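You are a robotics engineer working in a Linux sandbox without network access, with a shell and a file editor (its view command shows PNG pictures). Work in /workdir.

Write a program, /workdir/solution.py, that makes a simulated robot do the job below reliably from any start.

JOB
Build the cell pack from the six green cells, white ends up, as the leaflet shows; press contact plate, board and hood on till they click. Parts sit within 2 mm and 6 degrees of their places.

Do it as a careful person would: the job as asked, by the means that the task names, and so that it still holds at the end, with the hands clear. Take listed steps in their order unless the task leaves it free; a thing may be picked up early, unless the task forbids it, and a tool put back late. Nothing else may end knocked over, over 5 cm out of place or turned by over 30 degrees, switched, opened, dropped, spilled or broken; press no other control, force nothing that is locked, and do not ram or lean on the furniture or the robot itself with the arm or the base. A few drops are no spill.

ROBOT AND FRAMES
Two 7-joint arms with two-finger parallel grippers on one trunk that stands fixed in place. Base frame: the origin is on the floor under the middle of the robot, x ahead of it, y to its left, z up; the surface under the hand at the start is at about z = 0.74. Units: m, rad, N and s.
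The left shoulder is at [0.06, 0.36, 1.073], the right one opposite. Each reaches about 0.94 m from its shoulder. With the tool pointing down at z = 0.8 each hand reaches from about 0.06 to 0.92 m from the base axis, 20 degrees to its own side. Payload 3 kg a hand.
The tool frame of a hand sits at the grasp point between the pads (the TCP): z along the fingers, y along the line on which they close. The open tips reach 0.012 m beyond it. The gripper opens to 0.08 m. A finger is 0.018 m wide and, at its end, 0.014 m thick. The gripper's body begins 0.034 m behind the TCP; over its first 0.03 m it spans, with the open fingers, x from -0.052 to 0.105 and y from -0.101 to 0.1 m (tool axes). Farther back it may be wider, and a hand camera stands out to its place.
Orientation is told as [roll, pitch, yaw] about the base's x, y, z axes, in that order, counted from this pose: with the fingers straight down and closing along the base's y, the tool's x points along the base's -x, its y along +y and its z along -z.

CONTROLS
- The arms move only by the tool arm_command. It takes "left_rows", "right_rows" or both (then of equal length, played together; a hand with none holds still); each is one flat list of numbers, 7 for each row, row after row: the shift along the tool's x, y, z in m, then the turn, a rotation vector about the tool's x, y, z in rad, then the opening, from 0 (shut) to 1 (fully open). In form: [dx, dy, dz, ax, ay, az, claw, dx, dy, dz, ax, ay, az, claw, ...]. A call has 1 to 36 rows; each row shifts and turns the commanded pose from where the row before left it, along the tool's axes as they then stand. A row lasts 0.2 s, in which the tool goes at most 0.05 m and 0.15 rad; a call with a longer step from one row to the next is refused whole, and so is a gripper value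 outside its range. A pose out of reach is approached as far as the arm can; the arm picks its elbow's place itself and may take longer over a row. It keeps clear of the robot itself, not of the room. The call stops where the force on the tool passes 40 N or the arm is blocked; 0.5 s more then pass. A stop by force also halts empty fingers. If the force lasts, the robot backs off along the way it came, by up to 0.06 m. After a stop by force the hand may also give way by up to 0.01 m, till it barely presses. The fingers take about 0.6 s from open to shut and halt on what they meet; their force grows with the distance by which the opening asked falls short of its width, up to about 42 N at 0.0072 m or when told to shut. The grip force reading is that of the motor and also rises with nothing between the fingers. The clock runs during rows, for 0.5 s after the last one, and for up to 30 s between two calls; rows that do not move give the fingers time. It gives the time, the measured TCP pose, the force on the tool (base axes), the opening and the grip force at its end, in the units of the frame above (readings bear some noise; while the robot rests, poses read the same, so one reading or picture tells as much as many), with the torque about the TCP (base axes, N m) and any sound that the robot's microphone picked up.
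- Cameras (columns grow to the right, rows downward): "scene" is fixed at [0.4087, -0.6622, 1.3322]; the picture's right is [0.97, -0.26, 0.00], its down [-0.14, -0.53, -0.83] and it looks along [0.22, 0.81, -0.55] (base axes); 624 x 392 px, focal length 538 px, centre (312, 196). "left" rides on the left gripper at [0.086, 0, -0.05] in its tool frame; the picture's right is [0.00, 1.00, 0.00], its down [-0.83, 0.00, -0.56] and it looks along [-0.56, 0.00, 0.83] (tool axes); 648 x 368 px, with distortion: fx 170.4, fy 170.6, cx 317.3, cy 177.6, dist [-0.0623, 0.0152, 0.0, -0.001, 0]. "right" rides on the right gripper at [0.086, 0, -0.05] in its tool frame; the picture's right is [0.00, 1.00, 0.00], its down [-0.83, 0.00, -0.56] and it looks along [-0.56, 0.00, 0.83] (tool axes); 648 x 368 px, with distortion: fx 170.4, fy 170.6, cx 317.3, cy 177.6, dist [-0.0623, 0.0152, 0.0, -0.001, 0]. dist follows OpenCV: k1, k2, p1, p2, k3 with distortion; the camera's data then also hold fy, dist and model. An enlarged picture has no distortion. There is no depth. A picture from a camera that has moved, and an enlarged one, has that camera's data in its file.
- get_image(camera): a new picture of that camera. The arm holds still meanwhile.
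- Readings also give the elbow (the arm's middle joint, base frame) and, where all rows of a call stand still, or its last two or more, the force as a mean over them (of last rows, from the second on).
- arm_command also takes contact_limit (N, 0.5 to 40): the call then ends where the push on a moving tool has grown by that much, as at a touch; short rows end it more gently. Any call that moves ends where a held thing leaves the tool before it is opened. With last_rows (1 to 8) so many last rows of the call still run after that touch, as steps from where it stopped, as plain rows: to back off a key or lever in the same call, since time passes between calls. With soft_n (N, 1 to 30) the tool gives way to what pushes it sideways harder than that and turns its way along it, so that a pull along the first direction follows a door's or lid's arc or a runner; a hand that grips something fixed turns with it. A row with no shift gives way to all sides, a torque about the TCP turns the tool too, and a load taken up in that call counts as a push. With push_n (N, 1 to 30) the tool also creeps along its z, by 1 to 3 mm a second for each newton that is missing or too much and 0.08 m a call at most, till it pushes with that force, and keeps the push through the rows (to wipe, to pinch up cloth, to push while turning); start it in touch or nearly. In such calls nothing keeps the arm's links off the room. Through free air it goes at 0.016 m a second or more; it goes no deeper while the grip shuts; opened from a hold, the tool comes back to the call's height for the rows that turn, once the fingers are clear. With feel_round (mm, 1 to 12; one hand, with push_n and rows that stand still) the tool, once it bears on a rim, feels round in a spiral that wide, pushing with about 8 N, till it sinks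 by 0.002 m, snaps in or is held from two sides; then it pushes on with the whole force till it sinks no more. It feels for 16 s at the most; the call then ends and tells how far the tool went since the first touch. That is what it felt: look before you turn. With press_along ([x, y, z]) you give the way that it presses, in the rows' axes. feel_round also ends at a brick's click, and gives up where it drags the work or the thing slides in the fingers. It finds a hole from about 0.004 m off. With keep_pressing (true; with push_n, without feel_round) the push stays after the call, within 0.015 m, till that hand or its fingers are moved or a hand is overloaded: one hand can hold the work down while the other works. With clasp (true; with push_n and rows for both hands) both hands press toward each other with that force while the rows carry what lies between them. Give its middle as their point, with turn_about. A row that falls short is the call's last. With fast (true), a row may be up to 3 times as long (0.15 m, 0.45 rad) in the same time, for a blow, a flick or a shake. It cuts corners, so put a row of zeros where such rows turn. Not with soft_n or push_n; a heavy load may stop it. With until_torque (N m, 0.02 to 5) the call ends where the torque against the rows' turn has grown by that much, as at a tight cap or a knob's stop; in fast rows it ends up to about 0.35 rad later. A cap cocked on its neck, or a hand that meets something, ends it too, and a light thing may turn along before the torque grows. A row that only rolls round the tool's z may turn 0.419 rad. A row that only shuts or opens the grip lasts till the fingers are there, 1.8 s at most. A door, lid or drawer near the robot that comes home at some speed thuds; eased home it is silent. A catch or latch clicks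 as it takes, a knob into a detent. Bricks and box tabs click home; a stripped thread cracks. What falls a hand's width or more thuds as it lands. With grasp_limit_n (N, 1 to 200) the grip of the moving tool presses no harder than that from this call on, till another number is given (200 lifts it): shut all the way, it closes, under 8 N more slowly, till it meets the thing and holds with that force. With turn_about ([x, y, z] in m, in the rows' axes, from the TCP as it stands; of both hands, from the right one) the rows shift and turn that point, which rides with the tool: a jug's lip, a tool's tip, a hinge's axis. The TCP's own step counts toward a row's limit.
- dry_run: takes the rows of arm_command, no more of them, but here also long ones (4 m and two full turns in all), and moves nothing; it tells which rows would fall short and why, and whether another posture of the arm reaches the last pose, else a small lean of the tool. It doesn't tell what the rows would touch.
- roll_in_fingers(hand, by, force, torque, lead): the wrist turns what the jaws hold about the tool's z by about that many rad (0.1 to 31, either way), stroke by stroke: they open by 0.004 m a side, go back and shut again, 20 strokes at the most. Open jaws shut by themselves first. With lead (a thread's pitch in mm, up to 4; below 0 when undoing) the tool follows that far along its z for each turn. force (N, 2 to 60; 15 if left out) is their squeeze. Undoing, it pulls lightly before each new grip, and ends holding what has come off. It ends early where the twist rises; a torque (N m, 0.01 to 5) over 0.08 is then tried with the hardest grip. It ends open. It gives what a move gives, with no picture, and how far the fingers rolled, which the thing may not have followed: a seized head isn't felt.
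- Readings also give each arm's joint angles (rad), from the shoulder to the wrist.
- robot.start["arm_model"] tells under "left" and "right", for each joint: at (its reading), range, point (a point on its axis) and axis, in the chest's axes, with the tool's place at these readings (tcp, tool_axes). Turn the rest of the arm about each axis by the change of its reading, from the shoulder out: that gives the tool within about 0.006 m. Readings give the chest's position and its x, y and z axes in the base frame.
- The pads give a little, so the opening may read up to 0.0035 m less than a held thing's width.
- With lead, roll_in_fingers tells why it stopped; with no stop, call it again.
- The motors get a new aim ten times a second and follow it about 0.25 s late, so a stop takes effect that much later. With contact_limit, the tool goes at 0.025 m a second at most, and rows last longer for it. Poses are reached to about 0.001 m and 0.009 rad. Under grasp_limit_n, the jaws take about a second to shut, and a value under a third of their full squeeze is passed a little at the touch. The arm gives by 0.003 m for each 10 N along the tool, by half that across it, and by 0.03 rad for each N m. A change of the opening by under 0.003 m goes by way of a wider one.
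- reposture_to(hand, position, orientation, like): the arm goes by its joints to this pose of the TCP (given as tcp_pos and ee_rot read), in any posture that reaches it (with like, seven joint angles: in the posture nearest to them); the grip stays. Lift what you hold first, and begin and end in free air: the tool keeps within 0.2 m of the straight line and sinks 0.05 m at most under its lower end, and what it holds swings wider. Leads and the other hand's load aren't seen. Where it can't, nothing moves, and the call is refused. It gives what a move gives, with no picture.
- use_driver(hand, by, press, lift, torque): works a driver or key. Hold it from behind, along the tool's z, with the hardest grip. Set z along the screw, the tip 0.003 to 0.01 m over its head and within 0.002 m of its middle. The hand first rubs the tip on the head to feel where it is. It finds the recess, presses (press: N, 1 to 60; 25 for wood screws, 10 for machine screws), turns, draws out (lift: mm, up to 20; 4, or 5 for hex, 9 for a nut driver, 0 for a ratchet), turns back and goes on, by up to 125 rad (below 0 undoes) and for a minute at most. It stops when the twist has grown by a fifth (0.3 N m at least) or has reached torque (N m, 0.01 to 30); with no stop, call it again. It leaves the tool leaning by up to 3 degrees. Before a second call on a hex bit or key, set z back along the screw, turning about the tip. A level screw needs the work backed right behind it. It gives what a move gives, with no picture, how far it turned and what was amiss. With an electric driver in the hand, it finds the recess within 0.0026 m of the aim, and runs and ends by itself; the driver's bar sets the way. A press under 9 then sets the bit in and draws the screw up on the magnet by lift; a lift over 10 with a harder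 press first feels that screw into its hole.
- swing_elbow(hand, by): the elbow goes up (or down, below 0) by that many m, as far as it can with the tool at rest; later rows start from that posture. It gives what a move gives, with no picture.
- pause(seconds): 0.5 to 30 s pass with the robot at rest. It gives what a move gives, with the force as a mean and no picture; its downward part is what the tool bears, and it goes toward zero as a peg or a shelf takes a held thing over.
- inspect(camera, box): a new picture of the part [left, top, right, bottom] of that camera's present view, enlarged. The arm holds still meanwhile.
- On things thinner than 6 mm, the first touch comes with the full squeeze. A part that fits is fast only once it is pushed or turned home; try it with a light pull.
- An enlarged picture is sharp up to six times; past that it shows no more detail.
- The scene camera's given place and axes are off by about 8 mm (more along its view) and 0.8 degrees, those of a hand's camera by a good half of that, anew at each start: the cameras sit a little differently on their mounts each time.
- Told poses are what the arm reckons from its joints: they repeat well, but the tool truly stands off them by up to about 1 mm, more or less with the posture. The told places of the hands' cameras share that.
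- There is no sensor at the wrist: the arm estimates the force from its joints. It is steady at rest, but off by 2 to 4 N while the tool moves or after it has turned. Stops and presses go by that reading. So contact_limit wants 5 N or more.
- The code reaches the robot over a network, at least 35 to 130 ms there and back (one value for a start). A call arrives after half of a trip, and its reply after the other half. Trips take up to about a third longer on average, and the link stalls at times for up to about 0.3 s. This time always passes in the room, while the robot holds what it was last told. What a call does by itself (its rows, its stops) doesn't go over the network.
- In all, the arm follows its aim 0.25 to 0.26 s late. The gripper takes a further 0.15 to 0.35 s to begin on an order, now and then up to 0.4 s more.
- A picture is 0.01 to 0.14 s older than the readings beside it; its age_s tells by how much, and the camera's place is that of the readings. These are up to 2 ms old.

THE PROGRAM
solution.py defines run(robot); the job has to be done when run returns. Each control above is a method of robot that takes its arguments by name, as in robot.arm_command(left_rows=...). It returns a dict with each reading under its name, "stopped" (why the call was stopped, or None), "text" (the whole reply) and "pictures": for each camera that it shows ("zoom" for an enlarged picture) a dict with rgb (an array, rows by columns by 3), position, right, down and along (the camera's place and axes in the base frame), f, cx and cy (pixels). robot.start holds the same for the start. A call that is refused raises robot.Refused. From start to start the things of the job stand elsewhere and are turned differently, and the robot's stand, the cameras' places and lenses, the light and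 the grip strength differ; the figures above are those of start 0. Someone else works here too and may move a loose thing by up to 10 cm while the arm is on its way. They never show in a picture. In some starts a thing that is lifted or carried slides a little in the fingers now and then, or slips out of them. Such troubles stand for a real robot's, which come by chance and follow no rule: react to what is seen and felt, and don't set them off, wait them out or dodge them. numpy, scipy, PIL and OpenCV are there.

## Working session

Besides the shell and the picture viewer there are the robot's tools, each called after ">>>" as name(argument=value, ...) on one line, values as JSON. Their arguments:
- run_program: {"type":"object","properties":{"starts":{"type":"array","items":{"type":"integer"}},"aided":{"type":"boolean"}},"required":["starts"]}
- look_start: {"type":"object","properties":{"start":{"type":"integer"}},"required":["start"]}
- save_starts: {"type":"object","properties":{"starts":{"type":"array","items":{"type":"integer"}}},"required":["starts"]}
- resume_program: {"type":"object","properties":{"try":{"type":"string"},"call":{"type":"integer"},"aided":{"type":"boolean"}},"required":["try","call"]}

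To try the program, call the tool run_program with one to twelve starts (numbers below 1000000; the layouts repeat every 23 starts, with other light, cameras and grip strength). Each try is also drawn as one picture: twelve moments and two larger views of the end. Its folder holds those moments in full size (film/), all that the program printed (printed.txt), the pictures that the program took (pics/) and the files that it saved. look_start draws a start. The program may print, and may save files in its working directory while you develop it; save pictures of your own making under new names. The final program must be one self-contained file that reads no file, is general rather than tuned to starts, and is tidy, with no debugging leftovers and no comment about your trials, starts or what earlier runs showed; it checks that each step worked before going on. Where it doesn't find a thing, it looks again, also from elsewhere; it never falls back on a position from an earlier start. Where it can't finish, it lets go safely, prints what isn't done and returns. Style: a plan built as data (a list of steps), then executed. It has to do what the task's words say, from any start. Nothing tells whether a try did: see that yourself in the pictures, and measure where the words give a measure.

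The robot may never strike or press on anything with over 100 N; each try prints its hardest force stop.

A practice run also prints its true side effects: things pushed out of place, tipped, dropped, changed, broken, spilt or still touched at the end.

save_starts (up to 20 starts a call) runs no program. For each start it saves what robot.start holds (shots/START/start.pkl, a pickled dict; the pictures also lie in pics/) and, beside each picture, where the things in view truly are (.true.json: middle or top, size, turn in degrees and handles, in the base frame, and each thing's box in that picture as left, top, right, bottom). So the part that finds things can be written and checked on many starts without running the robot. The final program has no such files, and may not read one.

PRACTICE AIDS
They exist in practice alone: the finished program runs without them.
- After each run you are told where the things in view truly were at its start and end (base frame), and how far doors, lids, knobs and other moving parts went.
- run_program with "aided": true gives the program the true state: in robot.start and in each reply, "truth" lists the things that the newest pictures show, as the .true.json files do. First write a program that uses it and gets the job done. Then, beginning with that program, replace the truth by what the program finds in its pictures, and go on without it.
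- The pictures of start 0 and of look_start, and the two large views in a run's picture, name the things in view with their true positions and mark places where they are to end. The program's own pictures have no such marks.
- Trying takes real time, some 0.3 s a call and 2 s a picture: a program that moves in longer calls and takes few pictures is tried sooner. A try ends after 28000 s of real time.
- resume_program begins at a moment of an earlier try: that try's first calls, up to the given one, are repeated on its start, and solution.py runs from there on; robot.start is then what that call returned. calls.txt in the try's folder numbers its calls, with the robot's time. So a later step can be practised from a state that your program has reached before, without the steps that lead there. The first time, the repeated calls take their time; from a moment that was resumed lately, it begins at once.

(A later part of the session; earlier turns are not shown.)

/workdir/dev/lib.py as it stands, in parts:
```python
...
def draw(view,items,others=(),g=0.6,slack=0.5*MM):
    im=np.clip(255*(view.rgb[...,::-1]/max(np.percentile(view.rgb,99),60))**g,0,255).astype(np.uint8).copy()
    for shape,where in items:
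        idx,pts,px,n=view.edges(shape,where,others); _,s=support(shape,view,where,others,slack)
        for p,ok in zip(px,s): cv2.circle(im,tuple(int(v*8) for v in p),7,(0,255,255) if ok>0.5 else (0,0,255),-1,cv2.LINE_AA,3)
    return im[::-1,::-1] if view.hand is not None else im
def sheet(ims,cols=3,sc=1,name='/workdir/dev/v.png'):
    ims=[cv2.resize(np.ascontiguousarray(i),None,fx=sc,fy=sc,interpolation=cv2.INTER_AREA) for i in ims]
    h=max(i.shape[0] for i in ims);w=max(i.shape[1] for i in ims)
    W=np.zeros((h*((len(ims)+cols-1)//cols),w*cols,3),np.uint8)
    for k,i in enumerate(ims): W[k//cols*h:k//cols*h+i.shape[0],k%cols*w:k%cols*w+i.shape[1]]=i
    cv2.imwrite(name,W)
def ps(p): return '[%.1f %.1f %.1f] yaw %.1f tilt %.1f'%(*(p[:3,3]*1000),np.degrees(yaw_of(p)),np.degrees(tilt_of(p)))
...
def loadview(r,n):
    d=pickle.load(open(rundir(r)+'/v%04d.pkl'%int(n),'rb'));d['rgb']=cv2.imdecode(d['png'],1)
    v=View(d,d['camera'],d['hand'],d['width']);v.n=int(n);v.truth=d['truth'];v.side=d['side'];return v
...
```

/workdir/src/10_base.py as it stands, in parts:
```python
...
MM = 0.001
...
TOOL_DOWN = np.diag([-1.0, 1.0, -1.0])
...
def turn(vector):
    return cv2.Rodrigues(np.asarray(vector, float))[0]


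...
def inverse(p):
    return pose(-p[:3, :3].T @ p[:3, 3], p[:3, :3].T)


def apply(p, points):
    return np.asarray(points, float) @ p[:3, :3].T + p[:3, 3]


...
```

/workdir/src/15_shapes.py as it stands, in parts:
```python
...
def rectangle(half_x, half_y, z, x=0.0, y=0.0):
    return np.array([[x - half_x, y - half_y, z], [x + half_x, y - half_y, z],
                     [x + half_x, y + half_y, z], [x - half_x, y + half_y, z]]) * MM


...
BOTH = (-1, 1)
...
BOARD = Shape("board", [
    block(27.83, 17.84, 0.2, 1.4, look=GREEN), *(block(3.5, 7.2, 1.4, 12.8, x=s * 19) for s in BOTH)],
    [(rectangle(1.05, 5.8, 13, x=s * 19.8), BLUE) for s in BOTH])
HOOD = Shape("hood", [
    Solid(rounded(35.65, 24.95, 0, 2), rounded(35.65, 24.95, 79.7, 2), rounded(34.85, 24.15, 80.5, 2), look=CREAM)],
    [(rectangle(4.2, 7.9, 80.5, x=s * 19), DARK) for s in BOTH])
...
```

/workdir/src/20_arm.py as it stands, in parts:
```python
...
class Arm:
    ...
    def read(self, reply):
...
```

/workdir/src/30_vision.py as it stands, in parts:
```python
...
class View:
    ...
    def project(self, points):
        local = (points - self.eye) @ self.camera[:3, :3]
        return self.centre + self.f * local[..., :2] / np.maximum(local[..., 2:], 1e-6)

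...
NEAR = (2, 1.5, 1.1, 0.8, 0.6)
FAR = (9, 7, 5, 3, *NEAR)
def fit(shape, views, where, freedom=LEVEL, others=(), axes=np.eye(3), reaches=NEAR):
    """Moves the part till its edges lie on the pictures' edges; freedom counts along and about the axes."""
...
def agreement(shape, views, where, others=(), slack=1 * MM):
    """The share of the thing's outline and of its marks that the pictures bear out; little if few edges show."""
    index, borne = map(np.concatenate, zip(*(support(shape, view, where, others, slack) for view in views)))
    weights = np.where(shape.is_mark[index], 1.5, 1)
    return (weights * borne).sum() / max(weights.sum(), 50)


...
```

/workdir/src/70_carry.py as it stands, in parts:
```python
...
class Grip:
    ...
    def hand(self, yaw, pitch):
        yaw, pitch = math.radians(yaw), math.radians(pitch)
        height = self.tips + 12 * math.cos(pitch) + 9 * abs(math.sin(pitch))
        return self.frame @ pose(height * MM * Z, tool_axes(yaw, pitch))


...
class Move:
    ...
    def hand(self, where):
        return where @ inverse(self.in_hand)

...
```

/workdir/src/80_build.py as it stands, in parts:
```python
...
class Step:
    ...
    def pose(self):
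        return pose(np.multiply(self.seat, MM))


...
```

View /workdir/dev/v.png

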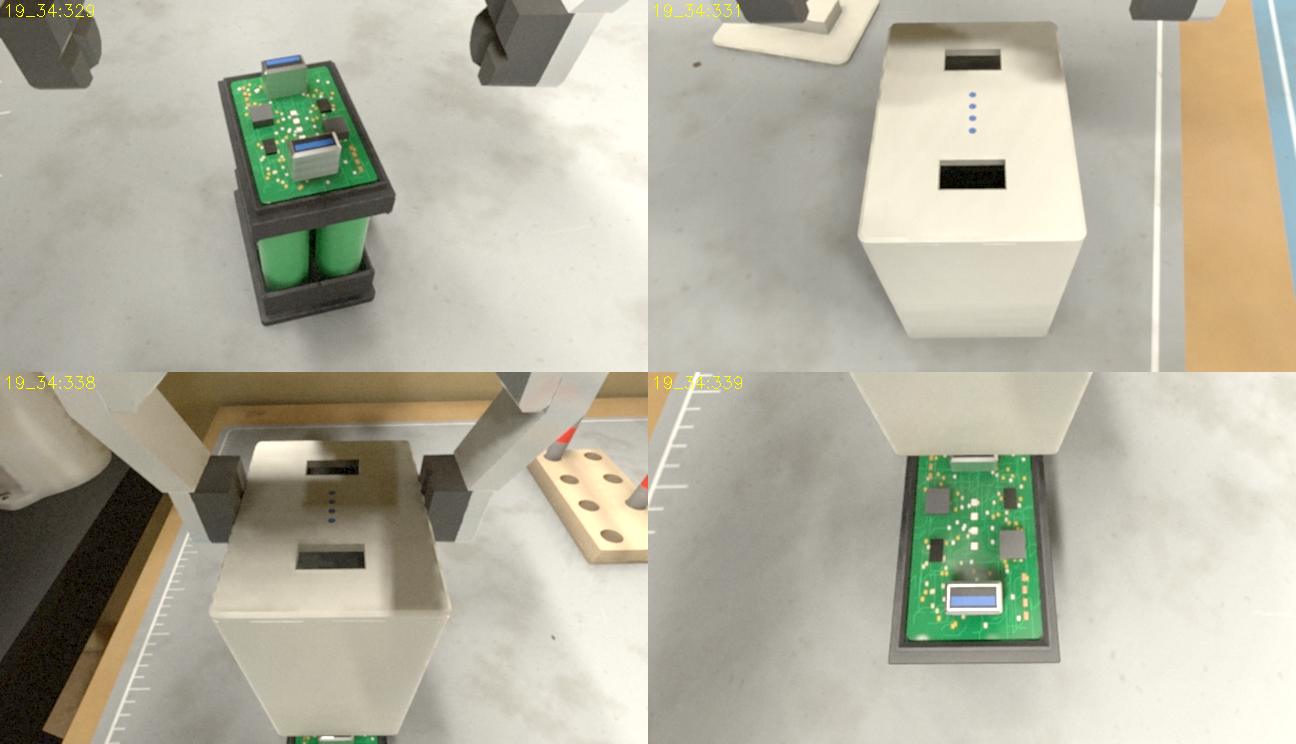

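```bash
cd /workdir && grep '^cal\|^held\|^REL' runs/019_start34/log.txt | cut -c1-200 | head -24; grep -h '^held hood\|^held board\|^held contact' runs/01[689]_start*/log.txt | sort | cut -c1-120; grep -c 'heard:.*pop' runs/01[689]_start*/log.txt | grep -v ':0'
```

```text
cal left tray 6 [ 0.39  3.24 -2.82][ 5.  -9.2 -3.4] [484.2 147.0 740.0] yaw 41.5 tilt 0.0 worst 0.23
cal right hood 6 [-5.71 -2.58  0.22][-4.1  5.6  8.4] [643.2 -231.1 740.0] yaw 12.3 tilt 0.0 worst 0.31
held tray [1.1 -0.1 -48.2] yaw 90.1 tilt 0.1 -> [0.7 0.1 -48.0] yaw 90.5 tilt 0.3 0.64
held cell [-0.3 0.2 -66.2] yaw 0.0 tilt 0.4 -> [-0.6 0.9 -65.8] yaw -0.0 tilt 0.5 0.74
REL cell [0.6 0.5 -0.5] yaw 0.6 tilt 0.6 0.99 True
held cell [-0.4 0.1 -66.7] yaw 0.1 tilt 0.3 -> [-0.4 0.5 -66.7] yaw 0.1 tilt 0.4 0.76
REL cell [0.6 0.5 -0.2] yaw -0.1 tilt 0.4 0.97 True
held cell [-0.1 0.2 -65.6] yaw 0.3 tilt 0.3 -> [-0.2 -0.1 -65.5] yaw 0.3 tilt 0.4 0.74
REL cell [0.3 0.5 -0.1] yaw -0.0 tilt 0.3 0.97 True
held cell [-0.7 0.2 -66.8] yaw 0.1 tilt 0.3 -> [0.3 0.5 -67.2] yaw 0.1 tilt 0.2 0.76
REL cell [0.6 0.0 -0.1] yaw -0.2 tilt 0.4 0.93 True
held cell [-0.3 0.1 -66.0] yaw 0.1 tilt 0.3 -> [0.3 0.3 -67.4] yaw 0.1 tilt 0.1 0.74
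REL cell [-0.1 0.3 -0.0] yaw 0.1 tilt 0.7 0.99 True
held cell [0.3 0.0 -65.4] yaw 0.0 tilt 0.3 -> [1.1 0.3 -65.6] yaw 0.0 tilt 0.6 0.65
REL cell [-1.2 1.0 0.1] yaw 0.2 tilt 1.3 0.94 True
held contact plate [-0.5 -0.0 -13.0] yaw -0.2 tilt 0.3 -> [-0.3 -0.4 -12.8] yaw -0.2 tilt 0.4 0.97
REL contact plate [0.0 0.2 -0.4] yaw 0.1 tilt 0.2 0.99 True
held board [16.6 0.0 -23.0] yaw -0.2 tilt 12.0 -> [28.2 0.0 -30.8] yaw -0.2 tilt 5.8 0.47
held board [0.7 0.0 -14.7] yaw -90.1 tilt 0.0 -> [-0.0 -0.2 -15.8] yaw -90.0 tilt 4.5 0.52
REL board [0.3 0.2 1.4] yaw 0.2 tilt 0.3 0.89 True
held hood [0.1 -0.1 -69.7] yaw -0.1 tilt 0.2 -> [-6.2 -0.2 -68.5] yaw 0.6 tilt 2.7 0.35
held board [-0.1 -0.0 -14.3] yaw 89.7 tilt 0.1 -> [-0.2 0.2 -13.8] yaw 89.7 tilt 1.3 0.57
held board [-0.1 -0.0 -15.2] yaw 89.9 tilt 0.1 -> [-0.8 0.1 -14.6] yaw 89.9 tilt 0.2 0.61
held board [-0.2 0.0 -15.0] yaw 90.1 tilt 0.0 -> [-1.1 -0.1 -14.2] yaw 90.0 tilt 2.3 0.55
held board [-0.2 0.0 -15.5] yaw -89.5 tilt 0.1 -> [-0.9 0.1 -14.6] yaw -89.7 tilt 0.1 0.58
held board [-0.3 -0.0 -15.3] yaw 90.0 tilt 0.1 -> [-0.4 0.3 -14.8] yaw 90.1 tilt 0.2 0.61
held board [-0.4 -0.0 -15.4] yaw 90.3 tilt 0.2 -> [-1.4 -0.8 -14.9] yaw 90.1 tilt 0.1 0.65
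held board [-0.4 -0.0 -15.5] yaw 89.9 tilt 0.4 -> [-0.7 0.3 -15.5] yaw 89.9 tilt 0.6 0.59
held board [-0.4 0.0 -14.9] yaw -90.3 tilt 0.1 -> [-1.1 -0.3 -15.4] yaw -90.3 tilt 4.1 0.58
held board [-0.4 0.0 -16.2] yaw 89.9 tilt 0.3 -> [-1.0 0.2 -16.4] yaw 89.9 tilt 0.2 0.54
held board [-0.6 -0.0 -15.8] yaw 90.1 tilt 0.2 -> [-1.1 -0.0 -15.0] yaw 90.0 tilt 0.2 0.57
held board [-0.6 0.0 -15.0] yaw 90.2 tilt 0.1 -> [-0.6 0.1 -14.4] yaw 90.2 tilt 1.0 0.53
held board [-15.3 -0.0 -18.5] yaw 89.8 tilt 40.0 -> [-14.8 -0.0 -18.4] yaw 89.9 tilt 40.0 0.33
held board [-4.0 0.0 -17.2] yaw 90.2 tilt 12.3 -> [-2.9 -0.0 -16.7] yaw 90.4 tilt 13.9 0.49
held board [0.1 0.0 -15.3] yaw 89.8 tilt 0.2 -> [-0.2 -0.1 -14.9] yaw 89.9 tilt 0.9 0.53
held board [0.2 -0.0 -16.2] yaw 90.0 tilt 0.4 -> [-2.4 0.4 -14.6] yaw 89.3 tilt 2.0 0.85
held board [0.2 0.0 -15.3] yaw 90.1 tilt 0.2 -> [0.4 0.2 -15.4] yaw 90.1 tilt 1.6 0.48
held board [0.4 -0.0 -14.8] yaw 89.9 tilt 0.3 -> [1.1 -0.1 -14.9] yaw 89.9 tilt 0.7 0.52
held board [0.5 -0.0 -15.4] yaw 90.1 tilt 0.4 -> [0.6 0.8 -15.2] yaw 90.2 tilt 0.4 0.48
held board [0.7 0.0 -14.7] yaw -90.1 tilt 0.0 -> [-0.0 -0.2 -15.8] yaw -90.0 tilt 4.5 0.52
held board [13.7 0.0 -11.5] yaw 90.3 tilt 50.0 -> [14.3 0.3 -12.0] yaw 90.5 tilt 50.1 0.95
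held board [16.6 0.0 -23.0] yaw -0.2 tilt 12.0 -> [28.2 0.0 -30.8] yaw -0.2 tilt 5.8 0.47
held board [21.0 0.0 -16.7] yaw -0.0 tilt 0.3 -> [19.2 0.2 -15.7] yaw -0.1 tilt 0.2 1.0
held board [21.6 0.0 -18.3] yaw 179.8 tilt 0.2 -> [20.7 -0.1 -17.6] yaw 179.6 tilt 0.2 0.98
held board [3.6 -0.0 -16.5] yaw 89.9 tilt 12.4 -> [3.3 0.2 -18.1] yaw 89.6 tilt 10.1 0.82
held board [7.1 0.0 -16.2] yaw 90.2 tilt 24.0 -> [7.9 -0.1 -16.5] yaw 90.3 tilt 23.7 0.98
held contact plate [-0.0 -0.0 -13.1] yaw 0.0 tilt 0.2 -> [-0.2 -0.9 -12.8] yaw 0.1 tilt 0.2 0.96
held contact plate [-0.1 -0.0 -13.1] yaw 0.3 tilt 0.2 -> [0.2 0.1 -12.9] yaw -0.1 tilt 0.1 0.96
held contact plate [-0.1 -0.0 -13.9] yaw -0.0 tilt 0.1 -> [-0.2 -0.2 -13.6] yaw -0.1 tilt 0.0 0.97
held contact plate [-0.1 0.0 -12.7] yaw -179.9 tilt 0.2 -> [-0.4 0.3 -14.3] yaw 179.9 tilt 0.3 0.95
held contact plate [-0.1 0.0 -13.1] yaw 0.4 tilt 0.3 -> [-0.2 0.1 -13.1] yaw 0.4 tilt 0.1 0.97
held contact plate [-0.2 0.0 -13.4] yaw -89.8 tilt 0.1 -> [-0.4 0.1 -13.3] yaw -89.8 tilt 0.1 0.97
held contact plate [-0.2 0.0 -15.0] yaw 179.8 tilt 0.4 -> [-0.1 0.4 -19.0] yaw 179.8 tilt 0.5 0.97
held contact plate [-0.3 -0.0 -14.0] yaw -179.9 tilt 0.3 -> [-0.0 -0.2 -14.2] yaw -180.0 tilt 0.4 0.95
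held contact plate [-0.4 -0.0 -13.3] yaw 0.0 tilt 0.4 -> [-0.1 0.2 -13.0] yaw -0.1 tilt 0.4 0.97
held contact plate [-0.5 -0.0 -13.0] yaw -0.2 tilt 0.3 -> [-0.3 -0.4 -12.8] yaw -0.2 tilt 0.4 0.97
held contact plate [-3.1 0.0 -15.0] yaw 90.2 tilt 12.4 -> [-3.3 0.3 -15.0] yaw 89.9 tilt 12.1 0.82
held contact plate [0.0 -0.0 -13.1] yaw 179.9 tilt 0.2 -> [0.1 0.2 -12.4] yaw 179.9 tilt 0.5 0.89
held contact plate [0.1 -0.0 -13.7] yaw -90.0 tilt 0.2 -> [0.2 -0.1 -13.7] yaw -90.0 tilt 0.2 0.99
held contact plate [0.2 -0.0 -13.2] yaw -179.7 tilt 0.1 -> [1.1 0.2 -13.5] yaw -179.8 tilt 0.2 0.86
held contact plate [0.3 -0.0 -13.4] yaw -179.6 tilt 0.1 -> [-0.8 -0.0 -12.4] yaw -179.9 tilt 0.5 0.94
held contact plate [0.5 -0.0 -12.9] yaw 179.9 tilt 0.3 -> [0.4 0.1 -12.4] yaw 179.8 tilt 0.6 0.96
held contact plate [0.5 0.0 -13.6] yaw -89.8 tilt 0.2 -> [1.0 0.3 -14.1] yaw -89.9 tilt 0.2 0.98
held contact plate [0.6 0.0 -13.1] yaw 180.0 tilt 0.3 -> [0.7 0.2 -13.0] yaw 179.9 tilt 0.3 0.97
held contact plate [0.7 -0.0 -13.4] yaw 0.0 tilt 0.4 -> [0.5 -0.1 -13.2] yaw -0.1 tilt 0.4 0.98
held hood [-0.0 -0.0 -69.3] yaw -179.7 tilt 0.2 -> [-0.4 0.0 -70.1] yaw 179.9 tilt 0.1 0.31
held hood [-0.0 -0.1 -70.8] yaw 179.8 tilt 0.3 -> [-0.5 -0.3 -70.5] yaw -180.0 tilt 0.4 0.92
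held hood [-0.1 -0.0 -69.1] yaw 0.1 tilt 0.1 -> [-0.3 -0.8 -68.9] yaw 0.5 tilt 0.2 0.96
held hood [-0.1 -0.0 -70.1] yaw 179.9 tilt 0.1 -> [-0.3 0.0 -70.2] yaw 179.8 tilt 0.3 0.9
held hood [-0.1 -0.2 -68.6] yaw 0.1 tilt 0.3 -> [-0.4 -0.0 -68.6] yaw -0.0 tilt 1.0 0.95
held hood [-0.1 -0.2 -70.2] yaw 179.7 tilt 0.5 -> [-0.7 -0.3 -69.9] yaw -179.8 tilt 0.7 0.95
held hood [-0.1 -0.3 -69.6] yaw 180.0 tilt 0.5 -> [-0.6 -0.5 -69.9] yaw 179.9 tilt 0.8 0.95
held hood [-0.1 0.1 -69.3] yaw 0.2 tilt 0.2 -> [-0.7 0.3 -68.8] yaw -0.2 tilt 0.0 0.94
held hood [-0.1 0.1 -70.5] yaw 179.9 tilt 0.2 -> [-0.3 0.1 -70.4] yaw 179.9 tilt 0.5 0.96
held hood [-0.2 -0.0 -69.6] yaw -179.9 tilt 0.1 -> [-0.3 -0.1 -69.7] yaw -180.0 tilt 0.5 0.92
held hood [-0.2 -0.1 -70.4] yaw 179.8 tilt 0.2 -> [-0.2 -0.2 -70.5] yaw 179.8 tilt 0.5 0.96
held hood [-0.2 -0.2 -69.5] yaw 179.7 tilt 0.4 -> [-0.4 -0.3 -69.6] yaw 179.6 tilt 0.5 0.97
held hood [-0.3 -0.1 -70.2] yaw -0.0 tilt 0.3 -> [-0.3 -0.3 -70.1] yaw -0.0 tilt 0.4 1.0
held hood [-0.3 -0.2 -70.1] yaw 179.8 tilt 0.3 -> [-0.5 -0.2 -70.1] yaw 179.8 tilt 0.5 0.97
held hood [-0.3 -0.4 -70.2] yaw 179.7 tilt 0.6 -> [-0.0 -0.8 -70.2] yaw 179.7 tilt 1.0 0.95
held hood [-0.3 0.1 -70.0] yaw -180.0 tilt 0.2 -> [-0.8 0.7 -69.6] yaw -180.0 tilt 0.3 0.95
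held hood [-0.3 0.2 -69.7] yaw 179.9 tilt 0.3 -> [-0.2 0.1 -69.6] yaw 179.7 tilt 0.3 0.96
held hood [-0.3 0.2 -70.4] yaw 180.0 tilt 0.3 -> [-0.4 0.2 -70.4] yaw 179.8 tilt 0.4 0.96
held hood [-0.4 -0.0 -70.4] yaw -179.7 tilt 0.0 -> [-0.5 -0.0 -70.5] yaw -179.9 tilt 0.4 0.97
held hood [-0.4 -0.1 -69.8] yaw 180.0 tilt 0.2 -> [-0.4 -0.3 -69.8] yaw 179.9 tilt 0.7 0.91
held hood [-0.5 -0.2 -70.3] yaw 180.0 tilt 0.3 -> [-0.2 -0.3 -70.4] yaw 179.9 tilt 0.6 0.91
held hood [-0.5 -0.2 -70.4] yaw -179.8 tilt 0.4 -> [-0.5 -0.0 -70.4] yaw -180.0 tilt 0.6 0.95
held hood [-0.6 -0.2 -70.2] yaw -179.9 tilt 0.4 -> [-0.8 -0.3 -70.3] yaw 179.8 tilt 0.8 0.96
held hood [-0.6 -0.2 -70.7] yaw -179.9 tilt 0.3 -> [-0.5 -0.2 -70.1] yaw 179.9 tilt 0.5 0.95
held hood [-0.6 0.0 -70.6] yaw -0.0 tilt 0.2 -> [-0.9 -0.1 -70.5] yaw 0.0 tilt 0.3 0.99
held hood [-0.7 -0.2 -69.8] yaw -179.9 tilt 0.3 -> [-0.7 -0.4 -70.0] yaw 179.9 tilt 0.7 0.96
held hood [-0.8 0.0 -70.2] yaw -0.0 tilt 0.5 -> [-1.2 0.2 -69.3] yaw 0.3 tilt 0.7 0.96
held hood [0.0 -0.1 -70.0] yaw -179.7 tilt 0.1 -> [-0.0 -0.3 -70.2] yaw -179.9 tilt 0.6 0.93
held hood [0.0 -0.1 -70.0] yaw -179.7 tilt 0.2 -> [-0.0 -0.2 -70.0] yaw -179.9 tilt 0.5 0.94
held hood [0.1 -0.0 -69.6] yaw 179.9 tilt 0.4 -> [-0.2 -0.1 -69.7] yaw 179.9 tilt 0.2 0.94
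held hood [0.1 -0.1 -69.7] yaw -0.1 tilt 0.2 -> [-6.2 -0.2 -68.5] yaw 0.6 tilt 2.7 0.35
held hood [0.1 -0.1 -70.3] yaw -179.8 tilt 0.2 -> [-0.3 -0.4 -70.2] yaw -180.0 tilt 0.5 0.95
held hood [0.1 -0.1 -70.3] yaw 0.4 tilt 0.2 -> [-0.3 -0.2 -70.4] yaw 0.4 tilt 0.4 1.0
held hood [0.1 -0.1 -70.5] yaw 179.8 tilt 0.2 -> [0.1 -0.5 -70.5] yaw 179.9 tilt 0.7 0.96
held hood [0.1 -0.2 -69.7] yaw 0.5 tilt 0.2 -> [-0.3 -0.2 -69.9] yaw 0.3 tilt 0.2 1.0
held hood [0.1 -0.3 -69.9] yaw 179.6 tilt 0.4 -> [0.1 -0.1 -69.8] yaw 179.5 tilt 0.6 0.94
held hood [0.2 -0.1 -69.7] yaw -179.6 tilt 0.1 -> [-0.6 -0.0 -69.3] yaw 179.9 tilt 0.3 0.96
held hood [0.2 -0.1 -69.9] yaw 179.9 tilt 0.3 -> [0.1 -0.2 -70.1] yaw 179.7 tilt 0.6 0.95
held hood [0.2 -0.2 -69.3] yaw 179.9 tilt 0.2 -> [0.1 -0.4 -69.6] yaw 179.8 tilt 0.6 0.95
held hood [0.2 -0.2 -69.8] yaw 179.6 tilt 0.3 -> [-0.1 -0.6 -70.0] yaw 179.6 tilt 0.8 0.97
held hood [0.3 -0.0 -69.8] yaw -179.6 tilt 0.3 -> [-0.0 0.1 -70.0] yaw -179.8 tilt 0.2 0.94
held hood [0.3 -0.1 -70.0] yaw -0.0 tilt 0.2 -> [-0.1 -0.1 -70.2] yaw -0.0 tilt 0.1 0.99
held hood [0.3 0.1 -68.7] yaw 0.0 tilt 0.2 -> [0.1 0.2 -68.7] yaw 0.3 tilt 0.3 0.88
held hood [0.3 0.2 -70.2] yaw -180.0 tilt 0.3 -> [-0.4 0.4 -70.2] yaw 179.9 tilt 0.2 0.92
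held hood [0.4 -0.0 -70.1] yaw 180.0 tilt 0.4 -> [0.9 -0.1 -70.1] yaw 179.8 tilt 0.2 0.96
held hood [0.4 -0.3 -69.8] yaw 179.8 tilt 0.4 -> [0.1 -0.4 -69.8] yaw 179.7 tilt 0.7 0.97
held hood [0.4 0.1 -69.9] yaw -0.1 tilt 0.2 -> [-0.3 0.1 -69.6] yaw 0.2 tilt 0.4 0.95
held hood [0.5 0.2 -69.8] yaw -179.9 tilt 0.4 -> [0.6 0.5 -69.8] yaw 179.9 tilt 0.3 0.95
held hood [0.6 -0.1 -70.1] yaw -0.2 tilt 0.3 -> [0.2 -0.1 -70.3] yaw 0.1 tilt 0.1 0.9
held hood [0.6 0.1 -69.8] yaw 180.0 tilt 0.2 -> [0.4 0.1 -69.8] yaw 179.8 tilt 0.3 0.96
held hood [0.6 0.1 -70.0] yaw 179.7 tilt 0.2 -> [0.2 0.1 -70.2] yaw 179.5 tilt 0.2 0.97
held hood [0.6 0.1 -70.2] yaw 180.0 tilt 0.1 -> [0.7 0.1 -70.4] yaw 179.9 tilt 0.3 0.95
held hood [0.8 -0.0 -69.5] yaw -179.9 tilt 0.1 -> [0.4 -0.1 -69.7] yaw -180.0 tilt 0.4 0.89
held hood [0.8 -0.1 -69.1] yaw 0.2 tilt 0.3 -> [1.0 -0.0 -69.1] yaw 0.2 tilt 0.1 0.97
held hood [0.9 0.1 -69.3] yaw -0.3 tilt 0.3 -> [0.5 0.1 -69.0] yaw -0.1 tilt 0.2 0.92
held hood [0.9 0.2 -69.1] yaw -179.9 tilt 0.3 -> [0.5 0.2 -69.4] yaw 179.9 tilt 0.3 0.96
held hood [1.2 0.1 -69.9] yaw -0.3 tilt 0.2 -> [0.8 0.7 -69.7] yaw -0.5 tilt 0.4 0.95
runs/019_start34/log.txt:3
```

```bash
cd /workdir && grep -c '^held hood' runs/01[689]_start*/log.txt | tr '\n' ' '; cat > dev/h1.py <<'E'
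# h1.py run:n shape x y z yaw tilt : overlay the in-hand prior and the fit
exec(open('/workdir/dev/lib.py').read())
ims=[]
for a,shape,p,yaw in (('19_34:338',HOOD,(0.1,-0.1,-69.7),0),('19_34:311',BOARD,(0.7,0,-14.7),-90)):
    v=loadview(*a.split(':')); where=v.hand@pose(axes=TOOL_DOWN)@pose(np.array(p)*MM,turn(np.radians(yaw)*Z))
    freedom = np.array([0.02, 0.001, 0.02, 0.01, 0.4, 0.02])
    fits=[fit(shape,[v],where,freedom,axes=v.hand[:3,:3],reaches=r) for r in (NEAR,FAR)]
    for w in [where]+fits:
        print(ps(pose(axes=TOOL_DOWN)@inverse(v.hand)@w),agreement(shape,[v],w,(),0.5*MM)); ims.append(draw(v,[(shape,w)]))
sheet(ims,3)
E
python dev/h1.py
```

```text
runs/016_start19/log.txt:1 runs/016_start2/log.txt:0 runs/016_start3/log.txt:1 runs/016_start7/log.txt:1 runs/018_start1/log.txt:2 runs/018_start11/log.txt:5 runs/018_start12/log.txt:1 runs/018_start13/log.txt:1 runs/018_start14/log.txt:1 runs/018_start21/log.txt:1 runs/018_start5/log.txt:1 runs/018_start8/log.txt:34 runs/019_start27/log.txt:1 runs/019_start29/log.txt:1 runs/019_start31/log.txt:2 runs/019_start32/log.txt:1 runs/019_start33/log.txt:0 runs/019_start34/log.txt:1 runs/019_start38/log.txt:1 runs/019_start39/log.txt:1 [0.1 -0.1 -69.7] yaw 0.0 tilt 0.0 0.10731266659414665
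[-5.9 -0.5 -68.6] yaw -0.0 tilt 2.4 0.323231490463395
[-10.3 0.1 -68.1] yaw -0.0 tilt 5.7 0.31062431373324123
[0.7 0.0 -14.7] yaw -90.0 tilt 0.0 0.48824589381901884
[-0.2 -0.2 -16.3] yaw -90.0 tilt 6.6 0.48557881120359525
[-0.0 -0.2 -15.8] yaw -90.0 tilt 4.5 0.5175728940521367
```

View /workdir/dev/v.png

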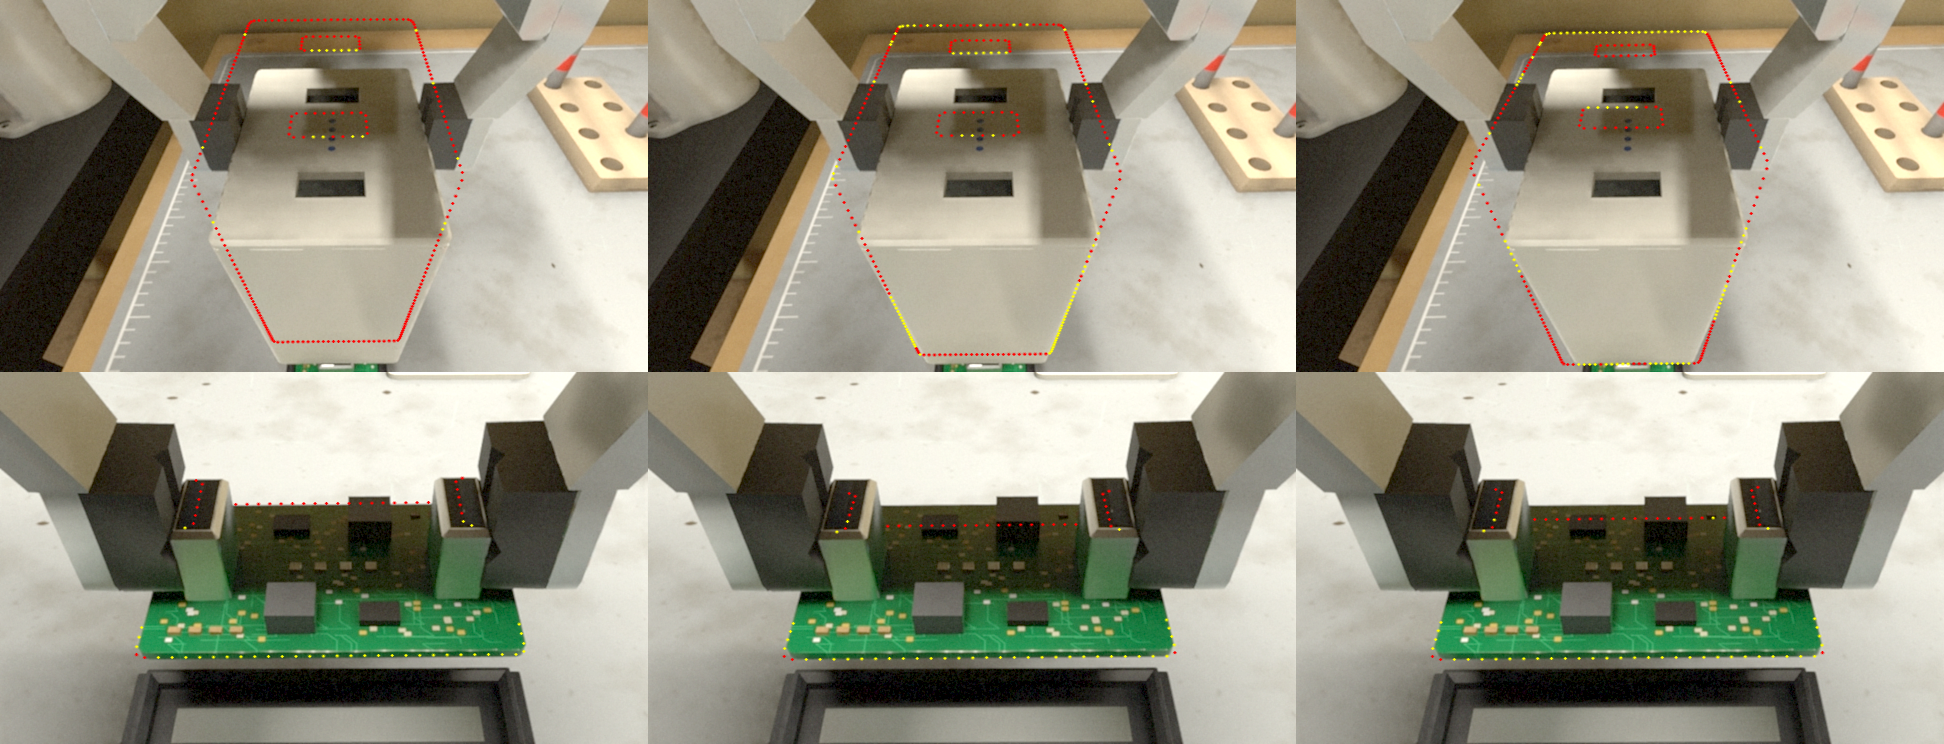

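```bash
cd /workdir && grep -v '^  #\|^found\|^size\|^sight\|^held\|^groove' runs/019_start33/log.txt | cut -c1-170 | head -40; echo; grep -h '^REL [^c]\|^REL con' runs/01[689]_start*/log.txt | sort | awk '{print $2,$(NF-6),$(NF-2),$NF}' | tr '\n' ';'; grep -ho 'heard:[^|]*' runs/01[689]_start*/log.txt | sort | uniq -c
```

```text
STEP find the parts 0
cal left cell 6 [-2.93  3.35 -2.98][-4.6 -2.8  1.5] [631.8 332.6 740.0] yaw -4.5 tilt 0.0 worst 0.36
cal right hood 6 [ 7.34 -1.5  -6.37][ 6.6 -2.   3.8] [558.1 36.7 740.0] yaw 93.0 tilt 0.0 worst 0.16
STEP stand the tray where both hands reach it 0
plan tray right 36 27.8 from [703.0 -144.8 788.0] yaw -12.3 tilt 0.0 to [430.9 -91.3 788.0] yaw -0.0 tilt 0.0 cost 0.22 gap 30.0
STEP put cell 1 into the tray 0
plan cell right 53.7 18.2 from [679.7 111.1 805.7] yaw 0.0 tilt 0.0 to [441.4 -70.9 880.7] yaw 0.1 tilt 0.0 cost 0.13 gap 21.1
DOWN [ 0.03 -0.17 -0.06] short 12.2
REL cell [0.1 -0.1 -0.1] yaw 0.1 tilt 0.2 0.99 True
STEP put cell 2 into the tray 0
plan cell right 53.7 18.2 from [640.5 160.9 805.7] yaw 0.0 tilt 0.0 to [441.8 -92.7 888.2] yaw 0.0 tilt 0.0 cost 0.14 gap 30.0
TROUBLE the right hand stopped: the held thing left the tool
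STEP put cell 2 into the tray 1
plan cell left 53.7 18.2 from [721.5 119.7 805.7] yaw 0.0 tilt 0.0 to [441.8 -92.7 888.2] yaw 0.0 tilt 0.0 cost 0.00 gap 30.0
DOWN [-0.48 -0.19 -0.6 ] short 13.1
REL cell [0.2 1.0 -0.0] yaw 0.1 tilt 0.7 0.95 True
STEP put cell 3 into the tray 0
plan cell left 53.7 18.2 from [633.0 331.7 805.7] yaw 0.0 tilt 0.0 to [510.9 248.7 805.7] yaw 0.0 tilt 0.0 cost 0.00 gap 30.0
plan cell left 53.7 18.2 from [511.7 250.1 805.7] yaw 0.0 tilt 0.0 to [510.9 248.7 805.7] yaw 0.0 tilt 0.0 cost 0.00 gap 30.0
plan cell left 53.7 18.2 from [510.5 248.0 805.7] yaw 0.0 tilt 0.0 to [510.9 248.7 805.7] yaw 0.0 tilt 0.0 cost 0.00 gap 30.0
plan cell left 53.7 18.2 from [511.4 249.4 805.7] yaw 0.0 tilt 0.0 to [510.9 248.7 805.7] yaw 0.0 tilt 0.0 cost 0.00 gap 30.0
plan cell left 53.7 18.2 from [510.4 248.4 805.7] yaw 0.0 tilt 0.0 to [510.9 248.7 805.7] yaw 0.0 tilt 0.0 cost 0.00 gap 30.0
TROUBLE the cell can't be taken up upright
STEP put cell 3 into the tray 1
plan cell left 53.7 18.2 from [511.2 248.9 805.7] yaw 0.0 tilt 0.0 to [510.9 248.7 805.7] yaw 0.0 tilt 0.0 cost 0.20 gap 30.0
plan cell left 53.7 18.2 from [509.9 248.7 805.7] yaw 0.0 tilt 0.0 to [510.9 248.7 805.7] yaw 0.0 tilt 0.0 cost 0.00 gap 30.0
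plan cell left 53.7 18.2 from [510.8 248.2 805.7] yaw 0.0 tilt 0.0 to [510.9 248.7 805.7] yaw 0.0 tilt 0.0 cost 0.00 gap 30.0
plan cell left 53.7 18.2 from [511.7 249.2 805.7] yaw 0.0 tilt 0.0 to [510.9 248.7 805.7] yaw 0.0 tilt 0.0 cost 0.00 gap 30.0
plan cell left 53.7 18.2 from [510.4 248.1 805.7] yaw 0.0 tilt 0.0 to [510.9 248.7 805.7] yaw 0.0 tilt 0.0 cost 0.00 gap 30.0
TROUBLE the cell can't be taken up upright
STEP put cell 3 into the tray 2
plan cell left 53.7 18.2 from [510.9 249.0 805.7] yaw 0.0 tilt 0.0 to [510.9 248.7 805.7] yaw 0.0 tilt 0.0 cost 0.20 gap 30.0
plan cell left 53.7 18.2 from [510.4 248.6 805.7] yaw 0.0 tilt 0.0 to [510.9 248.7 805.7] yaw 0.0 tilt 0.0 cost 0.00 gap 30.0
plan cell left 53.7 18.2 from [511.1 249.0 805.7] yaw 0.0 tilt 0.0 to [510.9 248.7 805.7] yaw 0.0 tilt 0.0 cost 0.00 gap 30.0
plan cell left 53.7 18.2 from [510.9 249.2 805.7] yaw 0.0 tilt 0.0 to [510.9 248.7 805.7] yaw 0.0 tilt 0.0 cost 0.00 gap 30.0
plan cell left 53.7 18.2 from [511.4 248.0 805.7] yaw 0.0 tilt 0.0 to [510.9 248.7 805.7] yaw 0.0 tilt 0.0 cost 0.00 gap 30.0
TROUBLE the cell can't be taken up upright
STEP put cell 3 into the tray 3
plan cell left 53.7 18.2 from [510.0 249.7 805.7] yaw 0.0 tilt 0.0 to [510.9 248.7 805.7] yaw 0.0 tilt 0.0 cost 0.20 gap 30.0
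plan cell left 53.7 18.2 from [511.8 247.6 805.7] yaw 0.0 tilt 0.0 to [510.9 248.7 805.7] yaw 0.0 tilt 0.0 cost 0.00 gap 30.0

board 0.3] 0.7 True;board 0.9] 0.7 True;board 0.2] 1.3 True;board 1.0] 0.5 True;board -0.1] 0.7 True;board 0.4] 1.4 True;board 0.2] 0.5 True;board 0.7] 0.8 True;board -0.2] 0.9 True;board 0.5] 1.2 True;board 0.8] 1.2 True;board 1.4] 0.4 False;board 0.3] 1.0 True;board 0.3] 1.1 True;board 0.4] 1.5 True;board 0.9] 0.9 True;board 1.4] 0.3 True;contact 0.5] 0.5 True;contact -0.2] 0.3 True;contact -0.3] 0.2 True;contact -0.5] 0.2 True;contact 0.2] 0.3 True;contact -0.2] 0.2 True;contact 0.2] 0.3 True;contact 0.0] 0.4 True;contact 0.3] 0.2 True;contact -0.4] 0.2 True;contact -0.0] 0.4 True;contact -0.8] 0.7 True;contact -0.5] 0.1 True;contact 0.0] 0.5 True;contact -0.2] 0.5 True;contact -0.3] 0.2 True;contact -1.0] 0.6 True;contact -0.6] 0.6 True;hood 0.1] 0.3 True;hood 0.0] 0.2 True;hood -0.0] 0.3 True;hood 0.1] 0.3 True;hood 0.0] 0.8 True;hood 0.3] 0.6 True;hood 0.1] 0.2 True;hood 0.4] 0.2 True;hood 0.4] 0.2 True;hood 0.2] 0.2 True;hood 0.3] 0.2 True;hood 0.1] 0.2 True;hood 0.2] 0.3 True;hood 0.1] 0.6 True;hood 0.2] 0.2 True;      1 heard: pop
      1 heard: pop 
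     16 heard: snap
     34 heard: snap 
      1 heard: snap, pop 
      1 heard: thud 
```

```bash
cd /workdir && grep -l 'REL board.*False' runs/01[689]*/log.txt; grep -h -B14 -A16 'REL board.*False' runs/01[689]*/log.txt | cut -c1-190; cat > dev/h2.py <<'E'
exec(open('/workdir/dev/lib.py').read())
v=loadview('19_34',311); where=v.hand@pose(axes=TOOL_DOWN)@pose(np.array((0.7,0,-14.7))*MM,turn(np.radians(-90)*Z))
im=np.clip(255*(v.rgb[...,::-1]/255.)**0.5,0,255).astype(np.uint8); S=4
im=cv2.resize(im,None,fx=S,fy=S,interpolation=cv2.INTER_CUBIC)
for s in BOTH:
  for r,c in ((rectangle(3.5,7.2,12.8,x=s*19),(0,0,255)),(rectangle(2.6,6.3,13,x=s*19),(0,255,255)),(rectangle(1.05,5.8,13,x=s*19.8),(255,255,0))):
    cv2.polylines(im,[((v.project(apply(where,r))+.5)*S).astype(np.int32)],True,c,1)
im=im[::-1,::-1]
cv2.imwrite('dev/v.png',np.hstack([im[350:800,600:1100],im[350:800,1600:2100]]))
E
python dev/h2.py
```

```text
runs/019_start38/log.txt
  #290 412.6 r n8 [480.9  -0.5 828.4] [-0.002, 0.019, -0.018] E [ 217 -228 1327] F [-1.6, -0.7, 8.4] w 0.0441 43.5 {'push_n': 10} 
PUSH 10 828.4 0
  #291 414.7 r n8 [481.7   0.1 827.9] [-0.002, 0.016, -0.017] E [ 217 -228 1327] F [-2.7, -4.1, 18.6] w 0.0441 43.4 {'push_n': 18} 
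PUSH 18 827.9 0
  #292 416.9 r n8 [482.1   0.5 827.7] [0.0, 0.014, -0.017] E [ 218 -227 1326] F [-4.0, -4.5, 26.8] w 0.0441 43.1 {'push_n': 26} 
PUSH 26 827.7 0
  #293 418.4 r n5 [480.8  -0.9 828.6] [-0.002, 0.021, -0.018] E [ 217 -229 1328] F [0.8, 1.7, 1.7] w 0.0441 42.8 {'push_n': 2} 
  #294 419.6 r n1 [480.9  -0.9 828.6] [-0.002, 0.019, -0.018] E [ 217 -229 1328] F [0.3, 0.3, 2.3] w 0.0518 0.1  
  #295 420.8 r n3 [480.6  -1.4 871.9] [-0.002, 0.021, -0.018] E [ 197 -245 1346] F [0.2, -0.4, -0.4] w 0.0522 0.1  
  #296 422.2 r n4 [461.   -3.7 869.1] [-0.003, 0.002, 0.096] E [ 188 -249 1352] F [-0.4, -0.4, -1.5] w 0.0801 0.0  
  #297 look f=530
  #298 425.2 r n12 [475.5 -20.  869. ] [-0.002, 0.0, 1.321] E [ 202 -266 1352] F [0.4, 1.5, 0.6] w 0.0801 0.0  
  #299 look f=461
size [480.7 -0.4 740.2] yaw -91.2 tilt 0.0 d [ 1.01  0.64 -0.21] 0.97
REL board [0.1 0.0 1.4] yaw -0.2 tilt 0.4 0.98 False
  #300 429.0 r n13 [480.2  -0.7 868.8] [0.0, 0.0, -0.024] E [ 198 -245 1346] F [-1.3, -0.5, 0.8] w 0.0238 0.1  
  #301 430.2 r n3 [480.4  -0.6 843.1] [0.0, 0.0, -0.024] E [ 210 -235 1335] F [-0.5, -0.9, 0.8] w 0.0238 0.0  
  #302 431.6 r n5 [480.7  -0.3 838.6] [0.0, 0.0, -0.023] E [ 212 -234 1333] F [0.1, 0.3, -0.3] w 0.0238 0.1 {'contact_limit': 6} heard: snap | stopped in row 4 (right hand): touch
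  #303 433.8 r n8 [481.2   0.1 838.5] [0.0, -0.002, -0.024] E [ 212 -233 1333] F [-1.8, -1.6, 9.8] w 0.0238 0.4 {'push_n': 10} 
PUSH 10 838.5 1
  #304 435.4 r n5 [480.6  -0.4 838.6] [0.002, -0.002, -0.023] E [ 212 -234 1333] F [1.4, 2.1, 1.3] w 0.0238 0.9 {'push_n': 2} 
  #305 436.4 r n2 [480.   -1.  866.7] [0.0, 0.0, -0.024] E [ 199 -245 1345] F [1.2, 0.7, -1.8] w 0.0238 0.1  
  #306 437.8 r n4 [462.   -3.4 868.9] [-0.005, 0.002, 0.097] E [ 190 -250 1352] F [-0.1, 1.7, 0.6] w 0.0798 0.1  
  #307 look f=530
  #308 440.9 r n12 [476.3 -18.7 868.5] [0.002, 0.007, 1.32] E [ 205 -267 1350] F [0.6, 1.9, -0.5] w 0.0798 0.0  
  #309 look f=457
size [480.7 -0.2 740.5] yaw -91.2 tilt 0.0 d [-0.05  0.14  0.36] 0.97
REL board [0.0 0.3 0.4] yaw 0.1 tilt 1.4 0.91 True
STEP press the hood on 0
plan hood left 58 49.9 from [785.6 45.1 810.0] yaw -69.9 tilt 0.0 to [480.7 -0.2 908.5] yaw -91.2 tilt 0.0 cost 0.48 gap 30.0
  #310 444.9 r n10 [ 379.5 -329.8  959.7] [0.004, 0.004, 0.402] E [ -31 -372 1386] F [-0.7, 2.0, -1.9] w 0.0798 0.1  
```

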